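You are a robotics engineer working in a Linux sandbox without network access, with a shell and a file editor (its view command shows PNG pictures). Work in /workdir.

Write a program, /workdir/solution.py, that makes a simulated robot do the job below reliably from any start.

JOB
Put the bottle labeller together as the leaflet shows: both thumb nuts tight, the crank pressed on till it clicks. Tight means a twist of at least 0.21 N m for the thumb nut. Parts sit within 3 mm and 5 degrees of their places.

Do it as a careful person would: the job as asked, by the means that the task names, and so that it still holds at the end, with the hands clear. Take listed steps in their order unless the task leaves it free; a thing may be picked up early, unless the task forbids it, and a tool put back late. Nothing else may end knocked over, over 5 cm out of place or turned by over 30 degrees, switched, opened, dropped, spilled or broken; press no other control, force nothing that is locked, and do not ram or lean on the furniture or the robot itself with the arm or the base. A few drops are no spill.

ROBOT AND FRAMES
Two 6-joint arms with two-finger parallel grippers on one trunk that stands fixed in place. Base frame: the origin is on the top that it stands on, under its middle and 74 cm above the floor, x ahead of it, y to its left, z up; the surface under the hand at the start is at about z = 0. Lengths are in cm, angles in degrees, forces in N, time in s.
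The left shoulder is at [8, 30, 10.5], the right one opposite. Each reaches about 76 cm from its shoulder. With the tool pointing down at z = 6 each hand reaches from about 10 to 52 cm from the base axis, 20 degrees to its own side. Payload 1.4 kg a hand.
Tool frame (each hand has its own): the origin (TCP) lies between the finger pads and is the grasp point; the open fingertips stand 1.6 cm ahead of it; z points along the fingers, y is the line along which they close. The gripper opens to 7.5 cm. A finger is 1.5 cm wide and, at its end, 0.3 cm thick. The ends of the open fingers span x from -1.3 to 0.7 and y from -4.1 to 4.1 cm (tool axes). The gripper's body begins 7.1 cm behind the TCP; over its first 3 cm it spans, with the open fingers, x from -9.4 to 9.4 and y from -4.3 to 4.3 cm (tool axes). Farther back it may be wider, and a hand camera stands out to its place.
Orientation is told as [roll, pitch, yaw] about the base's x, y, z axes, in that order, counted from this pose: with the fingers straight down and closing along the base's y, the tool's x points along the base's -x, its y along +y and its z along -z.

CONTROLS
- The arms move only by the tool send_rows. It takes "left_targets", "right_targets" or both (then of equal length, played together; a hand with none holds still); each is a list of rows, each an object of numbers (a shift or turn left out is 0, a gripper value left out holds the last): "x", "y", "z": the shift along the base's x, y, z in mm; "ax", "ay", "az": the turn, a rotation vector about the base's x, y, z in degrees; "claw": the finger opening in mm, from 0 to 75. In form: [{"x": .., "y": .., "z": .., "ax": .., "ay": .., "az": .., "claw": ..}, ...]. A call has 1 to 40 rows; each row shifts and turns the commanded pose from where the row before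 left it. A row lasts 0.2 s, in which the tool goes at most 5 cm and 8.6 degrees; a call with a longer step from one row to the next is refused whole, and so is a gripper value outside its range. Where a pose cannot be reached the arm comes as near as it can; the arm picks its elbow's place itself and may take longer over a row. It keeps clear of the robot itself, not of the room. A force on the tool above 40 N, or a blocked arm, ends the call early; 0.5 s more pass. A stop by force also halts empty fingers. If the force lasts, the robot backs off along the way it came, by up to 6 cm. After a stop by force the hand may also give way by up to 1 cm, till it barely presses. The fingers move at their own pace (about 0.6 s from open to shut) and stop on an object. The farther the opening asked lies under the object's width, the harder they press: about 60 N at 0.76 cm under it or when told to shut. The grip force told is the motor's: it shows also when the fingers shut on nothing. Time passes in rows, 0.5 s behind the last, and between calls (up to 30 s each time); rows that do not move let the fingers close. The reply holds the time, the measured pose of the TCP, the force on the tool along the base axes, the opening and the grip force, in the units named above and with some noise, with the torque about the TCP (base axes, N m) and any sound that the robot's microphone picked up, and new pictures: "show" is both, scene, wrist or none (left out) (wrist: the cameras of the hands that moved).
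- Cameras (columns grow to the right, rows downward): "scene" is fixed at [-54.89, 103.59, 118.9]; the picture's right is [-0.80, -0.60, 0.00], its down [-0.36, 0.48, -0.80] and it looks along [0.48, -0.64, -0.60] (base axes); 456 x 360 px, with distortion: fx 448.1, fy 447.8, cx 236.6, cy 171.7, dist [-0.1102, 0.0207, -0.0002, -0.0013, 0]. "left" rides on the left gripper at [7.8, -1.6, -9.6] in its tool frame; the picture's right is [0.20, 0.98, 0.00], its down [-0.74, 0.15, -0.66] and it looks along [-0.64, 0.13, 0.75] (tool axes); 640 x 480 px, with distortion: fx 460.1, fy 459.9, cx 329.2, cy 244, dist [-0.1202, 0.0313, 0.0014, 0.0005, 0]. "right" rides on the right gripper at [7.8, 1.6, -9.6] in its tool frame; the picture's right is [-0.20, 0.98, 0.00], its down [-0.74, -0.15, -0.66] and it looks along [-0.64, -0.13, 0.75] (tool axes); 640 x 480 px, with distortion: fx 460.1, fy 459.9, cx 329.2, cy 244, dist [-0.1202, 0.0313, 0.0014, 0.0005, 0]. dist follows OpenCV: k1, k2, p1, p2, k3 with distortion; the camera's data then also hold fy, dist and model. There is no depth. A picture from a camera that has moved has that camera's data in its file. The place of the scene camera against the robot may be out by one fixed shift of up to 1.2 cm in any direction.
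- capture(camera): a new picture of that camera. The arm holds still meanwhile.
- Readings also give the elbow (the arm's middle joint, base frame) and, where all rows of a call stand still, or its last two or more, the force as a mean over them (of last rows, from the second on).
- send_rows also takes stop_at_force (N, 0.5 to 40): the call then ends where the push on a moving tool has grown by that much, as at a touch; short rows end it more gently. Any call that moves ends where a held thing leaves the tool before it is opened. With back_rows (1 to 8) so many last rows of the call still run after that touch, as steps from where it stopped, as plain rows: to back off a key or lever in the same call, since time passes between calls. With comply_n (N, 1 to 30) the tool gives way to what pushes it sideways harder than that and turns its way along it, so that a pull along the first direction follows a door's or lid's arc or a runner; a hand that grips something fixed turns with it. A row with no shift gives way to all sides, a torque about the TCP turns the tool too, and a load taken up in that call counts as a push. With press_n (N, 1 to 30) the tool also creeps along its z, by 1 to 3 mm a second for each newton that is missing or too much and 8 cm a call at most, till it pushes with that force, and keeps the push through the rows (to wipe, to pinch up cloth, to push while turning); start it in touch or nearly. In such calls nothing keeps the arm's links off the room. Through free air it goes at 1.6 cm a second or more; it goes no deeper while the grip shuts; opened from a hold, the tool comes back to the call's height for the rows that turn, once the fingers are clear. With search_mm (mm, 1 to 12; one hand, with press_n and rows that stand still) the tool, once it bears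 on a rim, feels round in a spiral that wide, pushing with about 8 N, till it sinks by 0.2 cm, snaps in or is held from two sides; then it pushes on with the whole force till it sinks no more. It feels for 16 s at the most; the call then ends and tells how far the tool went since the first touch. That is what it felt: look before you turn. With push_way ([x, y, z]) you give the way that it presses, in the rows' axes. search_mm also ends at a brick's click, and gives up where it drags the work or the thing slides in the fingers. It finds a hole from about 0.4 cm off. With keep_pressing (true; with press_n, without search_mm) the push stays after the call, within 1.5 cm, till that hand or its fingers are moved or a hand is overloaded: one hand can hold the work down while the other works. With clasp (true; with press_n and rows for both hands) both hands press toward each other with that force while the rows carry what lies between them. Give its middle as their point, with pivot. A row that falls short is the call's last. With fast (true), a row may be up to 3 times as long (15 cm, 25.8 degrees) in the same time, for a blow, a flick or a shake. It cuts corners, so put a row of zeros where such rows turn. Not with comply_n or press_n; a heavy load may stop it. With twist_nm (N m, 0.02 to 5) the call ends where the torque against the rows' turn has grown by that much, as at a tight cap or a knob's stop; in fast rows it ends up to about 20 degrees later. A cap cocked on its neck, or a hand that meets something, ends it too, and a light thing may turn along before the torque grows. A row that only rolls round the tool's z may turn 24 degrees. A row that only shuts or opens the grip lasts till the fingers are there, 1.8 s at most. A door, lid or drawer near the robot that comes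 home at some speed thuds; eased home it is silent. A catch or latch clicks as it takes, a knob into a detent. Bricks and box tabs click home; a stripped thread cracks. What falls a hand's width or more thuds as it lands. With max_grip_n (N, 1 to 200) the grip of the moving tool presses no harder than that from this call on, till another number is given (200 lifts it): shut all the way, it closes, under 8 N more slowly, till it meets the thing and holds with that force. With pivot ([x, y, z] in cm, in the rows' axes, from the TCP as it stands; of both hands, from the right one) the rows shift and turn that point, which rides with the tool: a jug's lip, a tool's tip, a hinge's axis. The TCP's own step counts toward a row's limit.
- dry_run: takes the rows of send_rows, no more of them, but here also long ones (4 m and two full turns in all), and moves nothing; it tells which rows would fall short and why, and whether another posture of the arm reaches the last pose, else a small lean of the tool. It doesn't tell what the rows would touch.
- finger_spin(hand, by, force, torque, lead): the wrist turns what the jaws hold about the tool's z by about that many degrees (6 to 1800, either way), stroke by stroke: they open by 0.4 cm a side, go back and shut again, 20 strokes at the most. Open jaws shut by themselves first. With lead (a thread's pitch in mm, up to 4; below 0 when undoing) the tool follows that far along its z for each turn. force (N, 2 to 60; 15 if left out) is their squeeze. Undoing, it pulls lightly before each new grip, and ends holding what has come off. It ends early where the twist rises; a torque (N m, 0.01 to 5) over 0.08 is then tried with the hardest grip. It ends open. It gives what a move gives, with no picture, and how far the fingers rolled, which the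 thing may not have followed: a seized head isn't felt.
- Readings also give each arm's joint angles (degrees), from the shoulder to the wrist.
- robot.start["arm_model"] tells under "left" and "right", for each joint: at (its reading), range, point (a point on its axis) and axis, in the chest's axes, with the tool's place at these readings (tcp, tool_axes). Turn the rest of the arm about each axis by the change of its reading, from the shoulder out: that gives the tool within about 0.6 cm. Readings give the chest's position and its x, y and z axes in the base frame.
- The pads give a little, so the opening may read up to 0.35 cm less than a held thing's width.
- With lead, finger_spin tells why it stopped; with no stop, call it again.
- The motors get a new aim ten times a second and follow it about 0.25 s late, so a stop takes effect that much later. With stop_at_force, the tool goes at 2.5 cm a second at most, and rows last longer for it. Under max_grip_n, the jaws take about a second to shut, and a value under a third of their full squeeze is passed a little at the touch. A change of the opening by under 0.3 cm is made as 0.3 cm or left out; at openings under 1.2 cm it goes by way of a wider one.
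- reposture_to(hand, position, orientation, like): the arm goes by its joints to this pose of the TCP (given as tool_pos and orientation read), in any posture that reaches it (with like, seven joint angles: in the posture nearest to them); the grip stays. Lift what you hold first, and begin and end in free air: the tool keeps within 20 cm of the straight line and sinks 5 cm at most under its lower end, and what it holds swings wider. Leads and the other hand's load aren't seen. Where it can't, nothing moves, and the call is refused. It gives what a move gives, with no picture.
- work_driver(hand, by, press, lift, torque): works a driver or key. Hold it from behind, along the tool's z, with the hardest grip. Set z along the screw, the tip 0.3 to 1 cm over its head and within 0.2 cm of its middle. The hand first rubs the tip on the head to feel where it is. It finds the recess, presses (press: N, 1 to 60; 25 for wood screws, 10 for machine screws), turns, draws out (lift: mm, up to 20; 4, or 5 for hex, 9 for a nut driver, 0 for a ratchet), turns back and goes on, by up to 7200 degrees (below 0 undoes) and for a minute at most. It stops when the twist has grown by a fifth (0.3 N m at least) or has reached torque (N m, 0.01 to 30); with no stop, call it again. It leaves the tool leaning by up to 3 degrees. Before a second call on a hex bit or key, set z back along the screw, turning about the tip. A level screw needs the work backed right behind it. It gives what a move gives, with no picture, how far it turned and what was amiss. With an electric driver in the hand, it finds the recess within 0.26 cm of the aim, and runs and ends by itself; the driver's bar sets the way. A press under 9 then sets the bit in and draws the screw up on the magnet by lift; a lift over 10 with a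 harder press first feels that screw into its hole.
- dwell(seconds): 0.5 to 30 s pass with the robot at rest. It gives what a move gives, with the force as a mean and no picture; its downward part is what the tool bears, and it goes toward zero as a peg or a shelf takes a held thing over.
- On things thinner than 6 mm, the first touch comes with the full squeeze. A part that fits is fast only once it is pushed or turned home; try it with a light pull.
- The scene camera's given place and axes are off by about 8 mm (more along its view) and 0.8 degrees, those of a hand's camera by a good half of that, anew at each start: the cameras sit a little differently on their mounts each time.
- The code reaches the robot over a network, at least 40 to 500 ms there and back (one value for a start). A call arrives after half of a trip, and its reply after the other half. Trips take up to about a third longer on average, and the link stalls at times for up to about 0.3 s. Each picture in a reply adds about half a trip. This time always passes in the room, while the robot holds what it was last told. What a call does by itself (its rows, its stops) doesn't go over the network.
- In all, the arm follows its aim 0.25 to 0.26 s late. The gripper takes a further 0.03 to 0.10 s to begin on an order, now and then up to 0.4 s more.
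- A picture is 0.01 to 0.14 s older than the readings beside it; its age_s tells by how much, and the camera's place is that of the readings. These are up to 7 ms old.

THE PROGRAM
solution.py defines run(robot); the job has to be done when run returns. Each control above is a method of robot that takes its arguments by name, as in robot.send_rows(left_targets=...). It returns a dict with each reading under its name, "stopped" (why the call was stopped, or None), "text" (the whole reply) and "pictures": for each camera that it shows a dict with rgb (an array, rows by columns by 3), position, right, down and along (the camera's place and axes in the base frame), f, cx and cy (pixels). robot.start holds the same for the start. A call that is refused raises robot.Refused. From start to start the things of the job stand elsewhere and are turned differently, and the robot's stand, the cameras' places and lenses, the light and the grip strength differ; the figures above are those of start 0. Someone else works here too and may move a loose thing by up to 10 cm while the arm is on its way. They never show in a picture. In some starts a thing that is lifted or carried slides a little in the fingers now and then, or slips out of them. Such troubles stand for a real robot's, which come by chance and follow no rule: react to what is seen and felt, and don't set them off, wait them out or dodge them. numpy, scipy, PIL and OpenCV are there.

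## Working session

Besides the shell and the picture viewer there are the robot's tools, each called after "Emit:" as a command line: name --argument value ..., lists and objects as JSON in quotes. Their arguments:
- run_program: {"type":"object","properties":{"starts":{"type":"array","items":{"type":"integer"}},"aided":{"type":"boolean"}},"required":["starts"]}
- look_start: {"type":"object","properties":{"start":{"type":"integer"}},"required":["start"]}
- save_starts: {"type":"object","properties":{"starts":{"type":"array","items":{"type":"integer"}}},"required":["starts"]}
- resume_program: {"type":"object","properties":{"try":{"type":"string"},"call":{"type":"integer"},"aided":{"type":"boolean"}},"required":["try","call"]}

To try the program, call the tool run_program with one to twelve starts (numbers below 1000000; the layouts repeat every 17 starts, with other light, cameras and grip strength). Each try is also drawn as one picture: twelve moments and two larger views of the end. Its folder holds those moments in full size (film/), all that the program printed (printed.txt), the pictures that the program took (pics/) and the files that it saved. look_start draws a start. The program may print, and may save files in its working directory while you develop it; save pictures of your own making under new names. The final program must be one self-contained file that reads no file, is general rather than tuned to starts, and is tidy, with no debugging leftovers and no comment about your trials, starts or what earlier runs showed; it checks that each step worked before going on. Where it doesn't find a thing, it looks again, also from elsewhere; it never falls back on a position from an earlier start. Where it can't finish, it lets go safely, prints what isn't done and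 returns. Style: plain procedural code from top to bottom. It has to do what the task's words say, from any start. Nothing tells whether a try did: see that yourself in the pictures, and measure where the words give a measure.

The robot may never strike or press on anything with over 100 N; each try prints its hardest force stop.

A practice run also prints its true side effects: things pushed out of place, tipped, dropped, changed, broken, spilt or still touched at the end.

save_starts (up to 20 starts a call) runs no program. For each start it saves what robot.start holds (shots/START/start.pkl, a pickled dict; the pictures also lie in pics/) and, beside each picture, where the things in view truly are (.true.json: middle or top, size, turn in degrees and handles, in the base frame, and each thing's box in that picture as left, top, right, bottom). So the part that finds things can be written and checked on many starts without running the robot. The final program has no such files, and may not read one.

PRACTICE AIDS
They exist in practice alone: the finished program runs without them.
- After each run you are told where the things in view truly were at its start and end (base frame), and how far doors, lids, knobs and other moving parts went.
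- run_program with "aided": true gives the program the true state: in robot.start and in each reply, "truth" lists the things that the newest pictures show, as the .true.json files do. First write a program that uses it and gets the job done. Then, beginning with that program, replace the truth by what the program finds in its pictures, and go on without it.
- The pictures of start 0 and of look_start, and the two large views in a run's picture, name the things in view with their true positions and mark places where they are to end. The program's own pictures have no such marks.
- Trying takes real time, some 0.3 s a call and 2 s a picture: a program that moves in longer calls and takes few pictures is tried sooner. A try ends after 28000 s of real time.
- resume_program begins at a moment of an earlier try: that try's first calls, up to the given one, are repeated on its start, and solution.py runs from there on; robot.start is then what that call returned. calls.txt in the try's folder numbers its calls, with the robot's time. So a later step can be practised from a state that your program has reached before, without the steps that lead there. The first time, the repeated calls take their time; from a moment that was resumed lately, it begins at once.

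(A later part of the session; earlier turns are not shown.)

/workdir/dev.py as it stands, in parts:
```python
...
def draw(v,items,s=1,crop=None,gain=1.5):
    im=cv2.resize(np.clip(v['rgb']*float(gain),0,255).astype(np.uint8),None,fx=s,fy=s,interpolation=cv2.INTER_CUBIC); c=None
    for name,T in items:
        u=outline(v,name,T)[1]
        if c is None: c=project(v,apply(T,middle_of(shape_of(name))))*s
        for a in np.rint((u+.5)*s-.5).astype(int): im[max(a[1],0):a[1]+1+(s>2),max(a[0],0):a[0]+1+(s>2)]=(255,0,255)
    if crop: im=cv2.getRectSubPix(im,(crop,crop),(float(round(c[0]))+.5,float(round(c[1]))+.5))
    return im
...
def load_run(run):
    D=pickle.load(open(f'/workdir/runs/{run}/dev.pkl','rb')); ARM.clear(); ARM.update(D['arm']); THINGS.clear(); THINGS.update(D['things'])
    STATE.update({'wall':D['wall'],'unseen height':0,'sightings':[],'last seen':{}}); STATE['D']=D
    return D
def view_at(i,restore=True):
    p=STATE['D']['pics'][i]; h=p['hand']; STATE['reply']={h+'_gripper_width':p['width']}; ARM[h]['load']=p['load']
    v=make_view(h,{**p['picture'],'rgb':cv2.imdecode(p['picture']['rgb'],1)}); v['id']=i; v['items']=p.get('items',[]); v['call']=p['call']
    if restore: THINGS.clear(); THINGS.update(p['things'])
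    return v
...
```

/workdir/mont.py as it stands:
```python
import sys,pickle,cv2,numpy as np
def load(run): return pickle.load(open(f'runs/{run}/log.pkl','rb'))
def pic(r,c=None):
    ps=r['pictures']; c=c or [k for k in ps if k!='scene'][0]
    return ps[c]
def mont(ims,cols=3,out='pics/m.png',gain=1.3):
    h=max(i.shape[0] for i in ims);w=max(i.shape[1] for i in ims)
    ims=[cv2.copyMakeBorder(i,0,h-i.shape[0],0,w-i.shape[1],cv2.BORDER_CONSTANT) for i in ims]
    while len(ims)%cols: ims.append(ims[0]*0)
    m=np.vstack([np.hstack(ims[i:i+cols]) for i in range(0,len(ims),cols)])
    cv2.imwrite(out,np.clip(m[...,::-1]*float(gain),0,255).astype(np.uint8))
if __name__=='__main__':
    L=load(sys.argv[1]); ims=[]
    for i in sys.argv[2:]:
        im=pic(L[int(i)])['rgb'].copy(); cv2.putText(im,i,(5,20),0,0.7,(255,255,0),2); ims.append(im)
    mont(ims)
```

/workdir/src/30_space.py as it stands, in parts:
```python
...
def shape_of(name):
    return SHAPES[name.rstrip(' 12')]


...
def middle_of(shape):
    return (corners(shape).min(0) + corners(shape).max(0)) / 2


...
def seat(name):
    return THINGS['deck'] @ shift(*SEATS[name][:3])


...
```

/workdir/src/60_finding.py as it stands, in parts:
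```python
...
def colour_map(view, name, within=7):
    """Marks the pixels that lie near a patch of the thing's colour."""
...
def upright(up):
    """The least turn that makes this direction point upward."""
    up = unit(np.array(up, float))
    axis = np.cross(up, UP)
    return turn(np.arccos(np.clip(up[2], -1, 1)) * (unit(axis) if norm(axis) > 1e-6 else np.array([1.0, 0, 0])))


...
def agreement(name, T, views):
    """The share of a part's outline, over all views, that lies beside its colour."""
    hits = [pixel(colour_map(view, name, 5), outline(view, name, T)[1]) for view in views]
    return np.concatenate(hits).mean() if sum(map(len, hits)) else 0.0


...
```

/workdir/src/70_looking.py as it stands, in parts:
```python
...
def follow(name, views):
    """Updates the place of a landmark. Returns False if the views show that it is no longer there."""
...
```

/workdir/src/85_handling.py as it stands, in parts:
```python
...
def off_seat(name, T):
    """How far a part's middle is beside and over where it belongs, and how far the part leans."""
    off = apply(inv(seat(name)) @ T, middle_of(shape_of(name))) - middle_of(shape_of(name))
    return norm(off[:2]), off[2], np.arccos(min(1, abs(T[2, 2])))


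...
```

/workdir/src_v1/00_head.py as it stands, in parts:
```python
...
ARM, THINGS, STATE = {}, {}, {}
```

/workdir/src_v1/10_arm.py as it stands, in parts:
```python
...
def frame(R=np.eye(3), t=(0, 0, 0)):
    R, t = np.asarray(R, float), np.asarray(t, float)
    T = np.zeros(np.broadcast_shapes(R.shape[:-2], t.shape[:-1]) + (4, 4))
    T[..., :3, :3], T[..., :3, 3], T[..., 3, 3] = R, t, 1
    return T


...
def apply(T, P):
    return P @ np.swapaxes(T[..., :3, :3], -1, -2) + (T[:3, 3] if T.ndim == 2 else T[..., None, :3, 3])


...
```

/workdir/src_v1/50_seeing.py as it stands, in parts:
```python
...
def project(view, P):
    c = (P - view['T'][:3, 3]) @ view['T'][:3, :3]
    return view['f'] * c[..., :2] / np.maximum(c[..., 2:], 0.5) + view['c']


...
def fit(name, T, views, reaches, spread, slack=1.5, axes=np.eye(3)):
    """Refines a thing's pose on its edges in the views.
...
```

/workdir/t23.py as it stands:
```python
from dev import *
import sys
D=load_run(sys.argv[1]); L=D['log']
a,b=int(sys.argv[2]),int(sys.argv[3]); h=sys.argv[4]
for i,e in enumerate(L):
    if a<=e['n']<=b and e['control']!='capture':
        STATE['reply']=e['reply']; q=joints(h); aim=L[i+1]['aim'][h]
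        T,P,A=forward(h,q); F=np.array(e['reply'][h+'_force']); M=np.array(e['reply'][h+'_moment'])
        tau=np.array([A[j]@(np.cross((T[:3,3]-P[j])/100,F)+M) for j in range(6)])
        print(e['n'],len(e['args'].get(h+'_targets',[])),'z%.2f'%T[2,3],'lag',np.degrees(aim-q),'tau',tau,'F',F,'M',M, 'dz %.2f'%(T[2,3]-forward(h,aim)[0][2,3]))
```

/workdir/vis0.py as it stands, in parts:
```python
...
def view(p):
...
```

```bash
cd /workdir && cat > t27.py <<'EOF'
from dev import *
import re,sys
def refine2(name,T,views,spread,slack,reaches=(12,8,5,3,2,2)):
    T,share,count,_=fit(name,T,views,reaches,spread,slack)
    return T,share*agreement(name,T,views)*count/(count+15) if count else 0.,share
def aligned(view):
    T,share,count,_=fit('deck',THINGS['deck'],[view],(14,9,6,4,3,2),[.3,.3,.05,.004,.004,.004],0.01,view['T'][:3,:3])
    if share<0.35 or count<80: return view
    M=THINGS['deck']@inv(T); return dict(view,T=M@view['T'],tool=M@view['tool'])
def f(name,r): 
    b,o,l=off_seat(name,r[0]); return '%.2f/%.2f b%.2f o%5.2f l%4.1f'%(r[1],r[2],b,o,np.degrees(l))
for run in sys.argv[1:]:
    D=load_run(run)
    for l in open(f'runs/{run}/log.txt'):
        w=l.split()
        if len(w)>3 and w[2]=='locate':
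            name=l.split('locate ')[1].split(' score')[0]; i=int(w[-1][3:]); V=[view_at(j) for j in (i+2,i+1,i)]
            if off_seat(name,THINGS[name])[0]>1 and name!='crank': continue
            follow('deck',V); T0=THINGS[name]; free=[1,1,.5,.3,.3,.3]
            a=refine2(name,T0,V,free,1.5); b=refine2(name,T0,V,free,4)
            A=[aligned(v) for v in V]; c=refine2(name,T0,A,free,1.5)
            S=inv(seat(name))@T0; flip=S[2,2]<0; mid=middle_of(shape_of(name))
            R=upright(S[:3,2]*np.sign(S[2,2]))@S[:3,:3]
            P=[seat(name)@frame(R,np.r_[0,0,h+mid[2]]-R@(mid*(0,0,1))) for h in ((0,.4,.8) if 'nut' in name else (0,))]
            d=max((refine2(name,p,A,[.03,.03,.1,.005,.005,.1],1.5,(8,5,3,2,2)) for p in P),key=lambda r:r[1])
            print('%-14s %3d'%(name,i),'|',f(name,a),'|',f(name,b),'|',f(name,c),'|',f(name,d),flush=True)
EOF
python t27.py 011_start1 > /tmp/a.txt 2>&1 & python t27.py 011_start14 > /tmp/b.txt 2>&1; wait; cat /tmp/a.txt /tmp/b.txt
```

```text
reel plate      33 | 0.73/0.75 b0.09 o-0.01 l 0.3 | 0.74/0.76 b0.05 o-0.04 l 0.1 | 0.76/0.77 b0.05 o-0.03 l 0.2 | 0.76/0.77 b0.03 o-0.04 l 0.1
label reel      42 | 0.67/0.82 b0.25 o 0.12 l 0.2 | 0.68/0.83 b0.28 o 0.17 l 0.3 | 0.67/0.83 b0.17 o 0.12 l 0.1 | 0.68/0.81 b0.08 o 0.13 l 0.1
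reel cover      51 | 0.66/0.68 b0.05 o 0.09 l 0.5 | 0.72/0.74 b0.13 o 0.17 l 0.9 | 0.74/0.75 b0.04 o 0.14 l 0.4 | 0.74/0.76 b0.02 o 0.13 l 0.2
thumb nut 1     60 | 0.51/0.55 b0.08 o 0.73 l 3.2 | 0.52/0.56 b0.06 o 0.75 l 1.4 | 0.54/0.57 b0.03 o 0.64 l 1.5 | 0.52/0.55 b0.01 o 0.58 l 0.1
thumb nut 1     64 | 0.55/0.60 b0.04 o 0.26 l 1.8 | 0.59/0.64 b0.06 o 0.17 l 1.5 | 0.59/0.63 b0.03 o 0.19 l 1.8 | 0.55/0.60 b0.01 o 0.16 l 0.1
thumb nut 1     68 | 0.55/0.60 b0.09 o 0.05 l 4.2 | 0.57/0.63 b0.08 o 0.06 l 4.6 | 0.56/0.60 b0.08 o-0.00 l 3.9 | 0.47/0.52 b0.02 o 0.02 l 0.1
thumb nut 1     72 | 0.57/0.61 b0.04 o-0.06 l 1.4 | 0.58/0.62 b0.04 o-0.08 l 1.3 | 0.55/0.58 b0.05 o-0.06 l 2.4 | 0.56/0.59 b0.01 o-0.04 l 0.0
guide roller 1 101 | 0.53/0.56 b0.03 o 0.05 l 0.3 | 0.57/0.60 b0.07 o 0.06 l 0.5 | 0.56/0.59 b0.06 o 0.05 l 0.2 | 0.56/0.59 b0.03 o 0.04 l 0.0
guide roller 2 114 | 0.64/0.68 b0.01 o 0.05 l 0.7 | 0.66/0.70 b0.02 o 0.16 l 0.8 | 0.65/0.69 b0.05 o-0.01 l 0.7 | 0.64/0.68 b0.02 o 0.01 l 0.3
press roller   123 | 0.62/0.66 b0.09 o-0.05 l 0.3 | 0.60/0.70 b0.04 o-0.09 l 0.5 | 0.67/0.69 b0.04 o-0.11 l 0.1 | 0.65/0.68 b0.02 o-0.09 l 0.1
bridge bar     132 | 0.51/0.58 b0.04 o-0.11 l 2.0 | 0.50/0.60 b0.05 o-0.14 l 2.0 | 0.59/0.60 b0.05 o-0.13 l 1.7 | 0.56/0.59 b0.03 o-0.10 l 1.0
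thumb nut 2    146 | 0.33/0.44 b0.13 o 0.46 l 8.4 | 0.39/0.54 b0.19 o 0.44 l 3.9 | 0.33/0.44 b0.10 o 0.37 l 9.3 | 0.64/0.70 b0.01 o 0.69 l 0.1
thumb nut 2    162 | 0.63/0.71 b0.03 o 0.66 l 2.0 | 0.64/0.74 b0.05 o 0.60 l 1.9 | 0.64/0.73 b0.04 o 0.62 l 2.0 | 0.62/0.71 b0.02 o 0.65 l 0.1
thumb nut 2    166 | 0.20/0.30 b0.02 o 0.57 l10.9 | 0.30/0.44 b0.06 o 0.48 l 6.3 | 0.25/0.37 b0.05 o 0.61 l 6.9 | 0.57/0.65 b0.01 o-0.08 l 0.0
thumb nut 2    176 | 0.57/0.63 b0.03 o 0.02 l 1.3 | 0.58/0.65 b0.05 o-0.04 l 0.8 | 0.57/0.64 b0.05 o-0.18 l 0.3 | 0.58/0.64 b0.01 o-0.12 l 0.0
thumb nut 2    180 | 0.55/0.62 b0.08 o 0.14 l 3.0 | 0.56/0.64 b0.06 o 0.04 l 1.6 | 0.59/0.66 b0.07 o-0.10 l 1.6 | 0.59/0.66 b0.02 o-0.06 l 0.0
peel plate     196 | 0.53/0.56 b0.09 o 0.24 l 1.3 | 0.62/0.65 b0.08 o 0.19 l 0.7 | 0.63/0.66 b0.09 o 0.04 l 0.6 | 0.62/0.65 b0.03 o 0.04 l 0.1
winding spool  205 | 0.56/0.61 b0.05 o-0.07 l 0.1 | 0.57/0.65 b0.14 o-0.14 l 0.2 | 0.58/0.62 b0.10 o-0.06 l 0.1 | 0.57/0.60 b0.03 o-0.03 l 0.2
crank          208 | 0.37/0.49 b24.11 o-7.40 l86.7 | 0.34/0.54 b24.19 o-7.48 l87.5 | 0.37/0.49 b24.11 o-7.40 l86.7 | 0.00/0.00 b3.14 o-0.00 l 0.0
crank          211 | 0.37/0.52 b24.13 o-7.33 l89.9 | 0.37/0.55 b24.13 o-7.47 l89.8 | 0.37/0.52 b24.17 o-7.37 l89.9 | 0.00/0.00 b3.30 o-0.00 l 0.0
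crank          214 | 0.40/0.53 b24.06 o-7.23 l87.9 | 0.43/0.61 b24.11 o-7.44 l88.2 | 0.40/0.53 b24.06 o-7.23 l87.9 | 0.00/0.00 b3.30 o-0.00 l 0.0
crank          217 | 0.41/0.55 b24.19 o-7.38 l87.6 | 0.45/0.58 b24.16 o-7.47 l88.5 | 0.43/0.57 b24.19 o-7.36 l89.4 | 0.04/0.34 b3.11 o 0.01 l 0.0
crank          220 | 0.41/0.54 b24.16 o-7.40 l90.0 | 0.41/0.54 b24.15 o-7.46 l88.2 | 0.41/0.54 b24.16 o-7.40 l90.0 | 0.00/0.00 b3.14 o-0.00 l 0.0
reel plate      33 | 0.53/0.54 b0.22 o-0.03 l 1.3 | 0.50/0.54 b0.32 o-0.18 l 1.1 | 0.70/0.72 b0.10 o-0.09 l 0.5 | 0.64/0.67 b0.01 o-0.07 l 0.1
label reel      67 | 0.70/0.80 b0.05 o-0.01 l 0.2 | 0.71/0.81 b0.01 o-0.01 l 0.2 | 0.72/0.82 b0.16 o 0.07 l 0.1 | 0.72/0.82 b0.06 o 0.06 l 0.3
reel cover      76 | 0.53/0.65 b0.09 o 0.10 l 0.7 | 0.57/0.69 b0.13 o-0.01 l 0.5 | 0.62/0.67 b0.03 o-0.00 l 0.4 | 0.63/0.69 b0.02 o-0.01 l 0.1
thumb nut 1     91 | 0.60/0.63 b0.06 o 0.81 l 4.9 | 0.61/0.65 b0.07 o 0.77 l 4.9 | 0.60/0.64 b0.06 o 0.80 l 4.7 | 0.50/0.55 b0.02 o 0.81 l 0.0
thumb nut 1     95 | 0.34/0.41 b0.19 o 0.14 l17.5 | 0.33/0.42 b0.06 o 0.02 l 7.2 | 0.61/0.64 b0.05 o 0.32 l 2.0 | 0.59/0.62 b0.01 o 0.36 l 0.0
thumb nut 1    106 | 0.25/0.34 b0.21 o 0.20 l 6.1 | 0.35/0.41 b0.16 o 0.29 l 6.3 | 0.39/0.43 b0.10 o 0.32 l13.1 | 0.46/0.49 b0.02 o 0.38 l 0.0
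thumb nut 1    110 | 0.59/0.62 b0.04 o 0.02 l 1.1 | 0.59/0.63 b0.05 o 0.06 l 0.8 | 0.59/0.62 b0.03 o-0.01 l 1.4 | 0.57/0.61 b0.02 o-0.01 l 0.1
thumb nut 1    114 | 0.59/0.63 b0.05 o 0.08 l 3.6 | 0.60/0.66 b0.11 o 0.09 l 3.6 | 0.63/0.67 b0.02 o-0.08 l 2.1 | 0.57/0.61 b0.02 o-0.07 l 0.1
guide roller 1 133 | 0.23/0.26 b1.02 o-0.85 l 1.8 | 0.25/0.28 b1.01 o-0.88 l 0.5 | 0.23/0.26 b1.07 o-0.90 l 3.2 | 0.23/0.25 b0.01 o 0.00 l 0.0
guide roller 1 163 | 0.55/0.58 b0.08 o 0.09 l 0.6 | 0.56/0.59 b0.06 o 0.09 l 0.7 | 0.56/0.59 b0.04 o 0.05 l 0.4 | 0.55/0.58 b0.02 o 0.02 l 0.2
guide roller 2 172 | 0.61/0.64 b0.03 o 0.07 l 1.0 | 0.62/0.65 b0.07 o 0.09 l 1.0 | 0.61/0.64 b0.03 o-0.01 l 0.9 | 0.60/0.63 b0.01 o-0.01 l 0.1
press roller   181 | 0.48/0.52 b0.08 o 0.12 l 1.0 | 0.69/0.76 b0.13 o-0.19 l 0.4 | 0.63/0.66 b0.07 o-0.13 l 0.6 | 0.61/0.64 b0.04 o-0.11 l 0.3
bridge bar     190 | 0.48/0.51 b0.02 o-0.08 l 2.0 | 0.54/0.60 b0.05 o-0.33 l 4.6 | 0.53/0.54 b0.06 o-0.09 l 1.9 | 0.42/0.43 b0.01 o-0.03 l 0.4
thumb nut 2    204 | 0.58/0.67 b0.06 o 0.68 l 1.4 | 0.57/0.66 b0.07 o 0.67 l 1.2 | 0.57/0.66 b0.10 o 0.61 l 2.2 | 0.56/0.65 b0.04 o 0.56 l 0.1
thumb nut 2    208 | 0.30/0.41 b0.11 o 0.43 l 5.5 | 0.33/0.44 b0.19 o 0.36 l 3.9 | 0.28/0.40 b0.13 o 0.44 l 5.9 | 0.58/0.65 b0.02 o-0.06 l 0.1
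thumb nut 2    218 | 0.50/0.57 b0.04 o 0.11 l 2.8 | 0.51/0.59 b0.06 o 0.04 l 2.1 | 0.53/0.59 b0.08 o-0.05 l 2.5 | 0.54/0.60 b0.03 o 0.02 l 0.0
thumb nut 2    222 | 0.52/0.61 b0.06 o 0.02 l 1.6 | 0.59/0.69 b0.07 o 0.07 l 2.8 | 0.56/0.65 b0.03 o-0.01 l 1.9 | 0.54/0.62 b0.01 o 0.00 l 0.0
thumb nut 2    226 | 0.56/0.64 b0.07 o 0.01 l 1.0 | 0.56/0.63 b0.08 o 0.01 l 1.2 | 0.57/0.65 b0.06 o-0.07 l 2.0 | 0.58/0.66 b0.02 o-0.05 l 0.0
peel plate     241 | 0.47/0.49 b0.02 o 1.45 l 0.9 | 0.46/0.47 b0.01 o 1.39 l 0.7 | 0.46/0.48 b0.08 o 1.48 l 0.5 | 0.65/0.69 b0.00 o 0.01 l 0.0
```

```bash
cd /workdir && cat > t26.py <<'EOF'
from dev import *
load_run('011_start1'); ims=[]
print(ARM['right']['white'])
for i in (208,209,210,211,213,215,217,219):
    v=view_at(i); T,s,c,_=fit('crank',THINGS['crank'],[v],(12,8,5,3,2,2),[.3,.3,.3,.05,.05,.05],0.01)
    im=v['image']-ARM['right']['white']
    u=project(v,apply(T,np.array([[0,0,1.],[2.5,0,1.5],[4,0,3.2],[0.5,0,0.5]]))).astype(int)
    print(i,round(s,2),round(agreement('crank',T,[v]),2),*[im[b,a] for a,b in u])
    w=dict(v,rgb=(v['rgb']*(0.3+0.7*colour_map(v,'crank',1)[...,None])+60*colour_map(v,'crank',1)[...,None]*np.array([0,1,0])).astype(np.uint8))
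    ims.append(draw(w,[('crank',T)],1,300,2.2))
mont(ims,4,gain=1)
EOF
python t26.py
```

```text
[5.08 0.02 0.15]
208 0.55 0.81 [-0.93 -0.04 -0.14] [-1.21 -0.05 -0.07] [-1.18 -0.05 -0.1 ] [-1.04 -0.   -0.1 ]
209 0.69 0.92 [-1.32  0.02  0.01] [-1.43  0.09  0.07] [-1.38 -0.04 -0.08] [-1.33  0.02  0.01]
210 0.61 0.75 [-1.32 -0.04 -0.09] [-1.09 -0.04 -0.11] [-1.34 -0.05 -0.09] [-1.48  0.02  0.04]
211 0.65 0.66 [-1.28 -0.01 -0.09] [-0.68 -0.01 -0.15] [-1.22 -0.04 -0.1 ] [-1.42  0.02  0.03]
213 0.65 0.91 [-1.36  0.01 -0.07] [-1.42  0.02  0.03] [-1.29 -0.05 -0.1 ] [-1.47  0.02  0.03]
215 0.59 0.83 [-0.83 -0.03 -0.12] [-1.33 -0.04 -0.07] [-1.09 -0.04 -0.11] [-1.04 -0.04 -0.11]
217 0.61 0.9 [-1.29 -0.05 -0.1 ] [-1.2   0.03 -0.06] [-1.24 -0.05 -0.1 ] [-1.33 -0.03 -0.09]
219 0.53 0.74 [-1.6  -0.05  0.01] [-1.55 -0.01  0.04] [-1.55  0.03  0.05] [-1.54 -0.04  0.02]
```

View /workdir/pics/m.png

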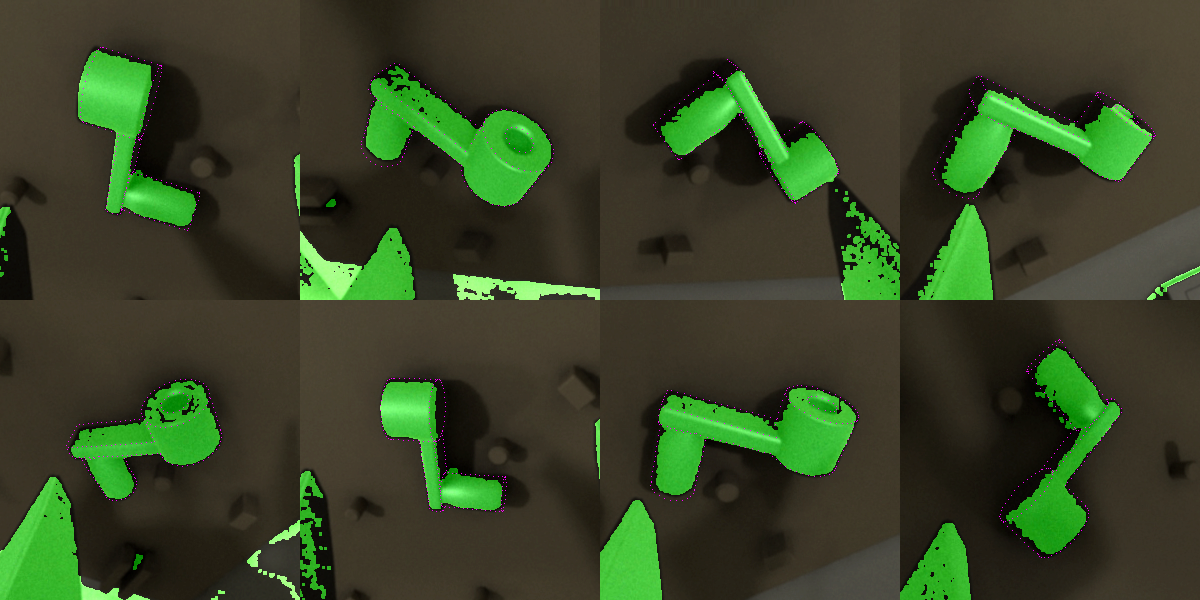

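```bash
cd /workdir && python t23.py 011_start1 1013 1042 right | cut -c1-75; python - <<'EOF'
from dev import *
D=load_run('011_start1'); L=D['log']
for i,e in enumerate(L):
    if e['n'] in(1038,1040,1041):
        STATE['reply']=e['reply']; print(e['n'],e['control'],np.degrees(e['aim']['right']),e['reply'].get('right_joint angles'))
print([ (a['range']) for a in pickle.load(open('shots/1/start.pkl','rb'))['arm_model']['right']] if 0 else pickle.load(open('shots/1/start.pkl','rb'))['arm_model']['right']['range'])
print(L[1039]['reply']['text'][:900])
EOF
```

```text
1013 2 z10.25 lag [-0.39  0.41  1.26 -1.6  -0.2  -0.54] tau [ 0.14 -0.9  -1
1014 2 z10.24 lag [-0.36  0.85  1.51 -1.9  -0.19 -0.51] tau [ 0.12 -1.35 -1
1015 19 z10.39 lag [-0.1   0.83  1.37 -1.07  0.47  0.31] tau [-0.15 -1.27 -
1016 2 z10.40 lag [0.03 0.67 0.25 0.11 0.5  0.44] tau [ 0.1   0.2   0.48  0
1017 3 z10.39 lag [-0.02  0.71  0.27 -0.47  0.37  0.  ] tau [ 0.04  0.03 -0
1018 5 z12.99 lag [ 0.08  0.39 -0.29 -0.6   0.37 -0.19] tau [-0.02  0.4   0
1019 14 z13.50 lag [ 0.04  1.11  0.02 -0.72 -0.35  0.3 ] tau [ 0.36 -0.01  
1020 2 z13.49 lag [-0.01  1.12  0.01 -0.71 -0.36  0.04] tau [ 0.11 -0.09 -0
1022 15 z14.42 lag [-0.17  0.37  1.08 -1.67  0.08 -0.82] tau [-0.16 -0.14 -
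1024 40 z25.78 lag [-46.69  14.67   8.74  10.93 -28.7  139.44] tau [-0.13 -
1025 17 z14.23 lag [-1.04 -0.02  1.35 -1.51 -0.41 -2.19] tau [-0.08 -0.13 -
1027 11 z17.65 lag [-0.97  0.44  0.34 -0.81 -0.69 -0.51] tau [ 0.09  0.19  
1029 12 z15.64 lag [-0.41  0.46  0.19 -0.79 -0.45  0.01] tau [ 0.18  0.17  
1031 20 z18.94 lag [ 0.03  0.78  0.   -0.81  0.49 -0.65] tau [-0.33  0.4   
1033 40 z18.73 lag [ -19.88   21.91  -13.97    6.24   -1.11 -177.34] tau [-
1034 5 z19.13 lag [-0.6   0.1   1.03 -1.36 -0.38 -0.83] tau [-0.11 -0.21 -0
1036 11 z17.69 lag [-0.16  0.88 -0.25 -0.52 -0.18  0.02] tau [ 0.51  0.2   
1038 10 z17.82 lag [-0.1   0.9   0.01 -0.87 -0.59  0.33] tau [ 0.24  0.21  
1040 32 z24.08 lag [0. 0. 0. 0. 0. 0.] tau [-0.06  0.11 -0.04 -0.26  0.1   
1041 3 z24.05 lag [-1.39 -0.19  0.16 -0.64 -1.47 -1.59] tau [ 0.07 -0.01 -0
1042 0 z24.04 lag [-5.13 -0.37  0.25 -1.39 -4.21 -4.15] tau [ 0.03 -0.19 -0
1038 send_rows [ 8.5   3.4  91.62 75.65 -5.21 87.28] [-6.2, 14.7, 0.0, 83.8, 77.9, 64.7, 102.8]
1040 send_rows [ -6.31  15.61  83.85  77.08 -25.85 103.11] [84.5, -67.4, 0.0, 123.3, 74.1, 106.0, 99.6]
1041 send_rows [ 87.71 -67.27 123.27  74.63  18.45 101.76] [84.4, -67.4, 0.0, 123.4, 74.3, 106.4, 100.1]
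[[-148.0, 173.0], [-88.0, 118.0], [0.0, 0.0], [2.0, 175.0], [-88.0, 88.0], [2.0, 178.0], [-118.0, 118.0]]
time_s: 1870.7
left_tool_pos: [25.87, 43.9, 27.01]
left_orientation: [-0.1, -32.4, 35.1]
left_force: [0.0, -0.5, 0.1]
left_moment: [0.01, 0.0, -0.02]
left_gripper_width: 4.81
left_finger_force: 0.0
left_joint angles: [-35.1, -17.5, 0.0, 87.6, 77.5, 89.9, 0.0]
left_elbow: [1.19, 26.61, 35.7]
right_tool_pos: [7.73, -16.25, 24.08]
right_orientation: [51.8, -2.7, -23.9]
right_force: [0.9, 1.2, 0.1]
right_moment: [0.05, 0.0, 0.04]
right_gripper_width: 7.51
right_finger_force: 0.1
right_joint angles: [84.5, -67.4, 0.0, 123.3, 74.1, 106.0, 99.6]
right_elbow: [3.78, -52.3, 20.61]
right hand out of reach, approached as far as the arm can: row 25 (row 25: joint 6 at its end (1 is at the shoulder); short by 0.7 cm and 2.0 degrees)
right joints allow a turn about the tool's z of: [0.0, 0.0]
chest position: [-0.0, -0.0, 10.5]
chest axes: [[1.0, 0.0, 0.0], [0.0, 1.0, 0.0], [0.0, 0.0, 1.0]]
```

```bash
cd /workdir && python - <<'EOF'
from dev import *
D=load_run('011_start1'); L=D['log']
for i,e in enumerate(L):
    if 276<=e['n']<=297 or 553<=e['n']<=571:
        r=e['reply']; a=e['args']
        print(e['n'],len(a.get('right_targets',[])),a.get('right_targets',[{}])[0].get('claw'),a.get('max_grip_n'),'w',r.get('right_gripper_width'),'f',r.get('right_finger_force'),r.get('right_moment'),r.get('right_force'),r.get('right_orientation'))
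print(L[278]['reply']['text'])
EOF
```

```text
276 1 None None w 4.4 f 0.0 [0.02, 0.04, -0.01] [3.3, 1.8, 1.3] [1.4, -2.4, -1.5]
277 1 None None w 4.4 f 0.0 [0.01, 0.0, -0.04] [3.1, 2.8, 0.4] [1.4, -2.5, -1.5]
278 1 None None w 4.4 f 0.1 [0.0, 0.03, 0.01] [2.0, 1.4, 1.1] [1.5, -2.5, -1.6]
279 5 0.0 8 w 2.96 f 8.8 [-0.02, 0.04, -0.01] [2.0, 0.7, 0.1] [1.4, -2.6, -1.3]
280 1 None None w 2.96 f 8.8 [-0.03, 0.0, -0.03] [0.6, 1.0, 2.1] [1.5, -2.7, -1.3]
281 13 None None w 2.96 f 8.4 [0.0, -0.04, 0.08] [2.3, 0.1, 0.6] [3.3, 0.5, -78.5]
282 3 43.599999999999994 200 w 4.37 f 0.1 [0.02, 0.01, 0.06] [0.9, 0.1, -1.0] [3.3, 0.4, -78.6]
283 14 None None w 4.37 f 0.1 [-0.01, -0.05, -0.03] [-3.3, -1.7, -0.9] [1.5, -2.4, -1.6]
284 1 None None w 4.37 f 0.1 [-0.03, -0.02, -0.03] [-0.9, -1.5, -0.7] [1.4, -2.4, -1.4]
285 1 None None w 4.37 f 0.1 [0.04, 0.04, 0.03] [-2.0, -2.0, -0.2] [1.4, -2.4, -1.4]
286 5 0.0 8 w 2.92 f 8.7 [0.06, 0.0, 0.03] [-1.0, -0.7, -0.3] [1.8, -2.8, -1.4]
287 1 None None w 2.92 f 8.1 [0.04, -0.02, -0.01] [-0.9, -1.1, 1.1] [1.8, -2.8, -1.4]
288 13 None None w 2.89 f 7.1 [0.01, -0.09, 0.08] [0.1, 1.5, 0.6] [2.7, 1.1, -78.3]
289 3 43.599999999999994 200 w 4.4 f 0.1 [-0.02, 0.05, 0.0] [0.5, -0.3, 0.3] [2.9, 0.9, -78.3]
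290 14 None None w 4.4 f 0.0 [0.02, -0.03, 0.0] [-1.5, -1.0, -1.8] [1.7, -2.6, -1.9]
291 1 None None w 4.4 f 0.0 [0.0, 0.0, 0.03] [-1.3, -0.3, 0.0] [1.5, -2.5, -1.4]
292 1 None None w 4.4 f 0.1 [0.01, -0.01, -0.04] [-1.5, -0.8, 0.1] [1.5, -2.5, -1.4]
293 5 0.0 8 w 2.96 f 8.6 [-0.03, 0.03, -0.02] [1.5, 0.0, 1.6] [1.5, -2.4, -1.1]
294 1 None None w 2.96 f 8.7 [-0.05, 0.06, -0.07] [1.7, 0.8, 3.0] [1.5, -2.4, -1.1]
295 13 None None w 2.96 f 8.8 [-0.01, -0.04, 0.06] [-0.2, 0.6, 2.0] [2.8, 1.4, -78.2]
296 3 43.599999999999994 200 w 4.37 f 0.1 [-0.01, 0.01, 0.03] [0.3, 0.2, 0.0] [2.9, 1.2, -78.0]
297 14 None None w 4.37 f 0.1 [0.0, -0.01, -0.02] [0.0, 1.0, 0.8] [1.8, -2.7, -2.0]
553 1 None None w 4.37 f 0.0 [-0.01, -0.03, -0.04] [-2.4, -2.4, -1.7] [1.2, -2.2, -7.2]
554 5 0.0 8 w 2.92 f 9.4 [0.05, 0.01, 0.02] [-0.8, -0.8, 0.2] [1.7, -2.4, -7.3]
555 1 None None w 2.92 f 9.8 [0.03, -0.01, -0.01] [0.4, -0.2, 1.7] [1.8, -2.4, -7.3]
556 12 None None w 2.96 f 10.3 [-0.02, -0.07, 0.09] [0.5, -0.7, 1.1] [2.3, 0.7, -78.2]
557 3 43.599999999999994 200 w 4.33 f 0.0 [0.0, -0.01, 0.06] [0.0, -0.4, -0.3] [2.5, 0.7, -78.9]
558 13 None None w 4.33 f 0.0 [0.0, 0.0, -0.01] [-1.9, -2.1, -0.9] [1.6, -2.5, -7.6]
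559 1 None None w 4.33 f 0.0 [0.0, 0.01, 0.01] [0.6, -0.2, 0.9] [1.8, -2.7, -7.6]
560 1 None None w 4.33 f 0.1 [-0.02, 0.04, -0.02] [2.0, 0.2, 0.8] [1.7, -2.5, -7.6]
561 5 0.0 8 w 2.96 f 5.0 [0.06, -0.02, -0.02] [-1.3, -1.6, -0.1] [1.8, -2.4, -7.4]
562 1 None None w 2.96 f 4.8 [-0.01, 0.0, -0.04] [-0.1, 0.8, 1.8] [1.9, -2.4, -7.4]
563 12 None None w 2.89 f 8.1 [-0.06, 0.03, 0.03] [-2.4, -1.4, -2.6] [2.4, -1.9, -35.7]
564 3 43.599999999999994 200 w 4.4 f 0.0 [-0.02, 0.02, 0.0] [-1.0, -0.9, -0.5] [2.5, -2.0, -35.6]
565 6 None None w 4.4 f 0.1 [-0.03, 0.01, -0.04] [2.6, 1.4, 0.5] [1.9, -2.5, -7.8]
566 1 None None w 4.4 f 0.0 [-0.03, 0.03, -0.02] [0.3, 1.0, 1.2] [1.7, -2.3, -7.7]
567 1 None None w 4.4 f 0.1 [0.02, 0.02, 0.01] [-1.0, -1.5, -0.1] [1.6, -2.1, -7.5]
568 5 0.0 40 w 2.85 f 36.9 [0.1, -0.03, 0.06] [-0.5, -0.6, -0.2] [1.9, -2.3, -7.4]
569 40 None None w 2.85 f 36.5 [-0.16, 0.06, 0.06] [-1.4, -0.1, -0.3] [1.8, -2.7, -14.4]
570 3 43.599999999999994 200 w 4.37 f 0.0 [0.0, 0.02, 0.02] [0.0, 0.0, -0.2] [1.9, -2.7, -14.5]
571 6 None None w 4.37 f 0.1 [0.01, -0.02, -0.01] [-0.8, -0.4, -0.6] [2.1, -2.9, -14.6]
time_s: 516.6
left_tool_pos: [25.99, 43.89, 26.94]
left_orientation: [0.1, -32.2, 34.7]
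left_force: [0.1, -0.3, 0.0]
left_mean force: [0.29, 0.01, -0.12]
left_moment: [0.06, -0.01, 0.03]
left_gripper_width: 7.47
left_finger_force: 0.1
left_joint angles: [-34.7, -17.2, 0.0, 87.6, 77.4, 90.1, -0.1]
left_elbow: [1.2, 26.69, 35.7]
right_tool_pos: [36.06, -7.0, 10.14]
right_orientation: [1.4, -2.6, -1.3]
right_force: [2.0, 0.7, 0.1]
right_mean force: [1.42, 0.77, 0.59]
right_moment: [-0.02, 0.04, -0.01]
right_gripper_width: 2.96
right_finger_force: 8.8
right_joint angles: [33.7, 29.2, 0.0, 72.7, 75.0, 90.3, 35.0]
right_elbow: [18.4, -21.7, 33.49]
right joints allow a turn about the tool's z of: [80.0, -160.0]
chest position: [-0.0, -0.0, 10.5]
chest axes: [[1.0, 0.0, 0.0], [0.0, 1.0, 0.0], [0.0, 0.0, 1.0]]
```

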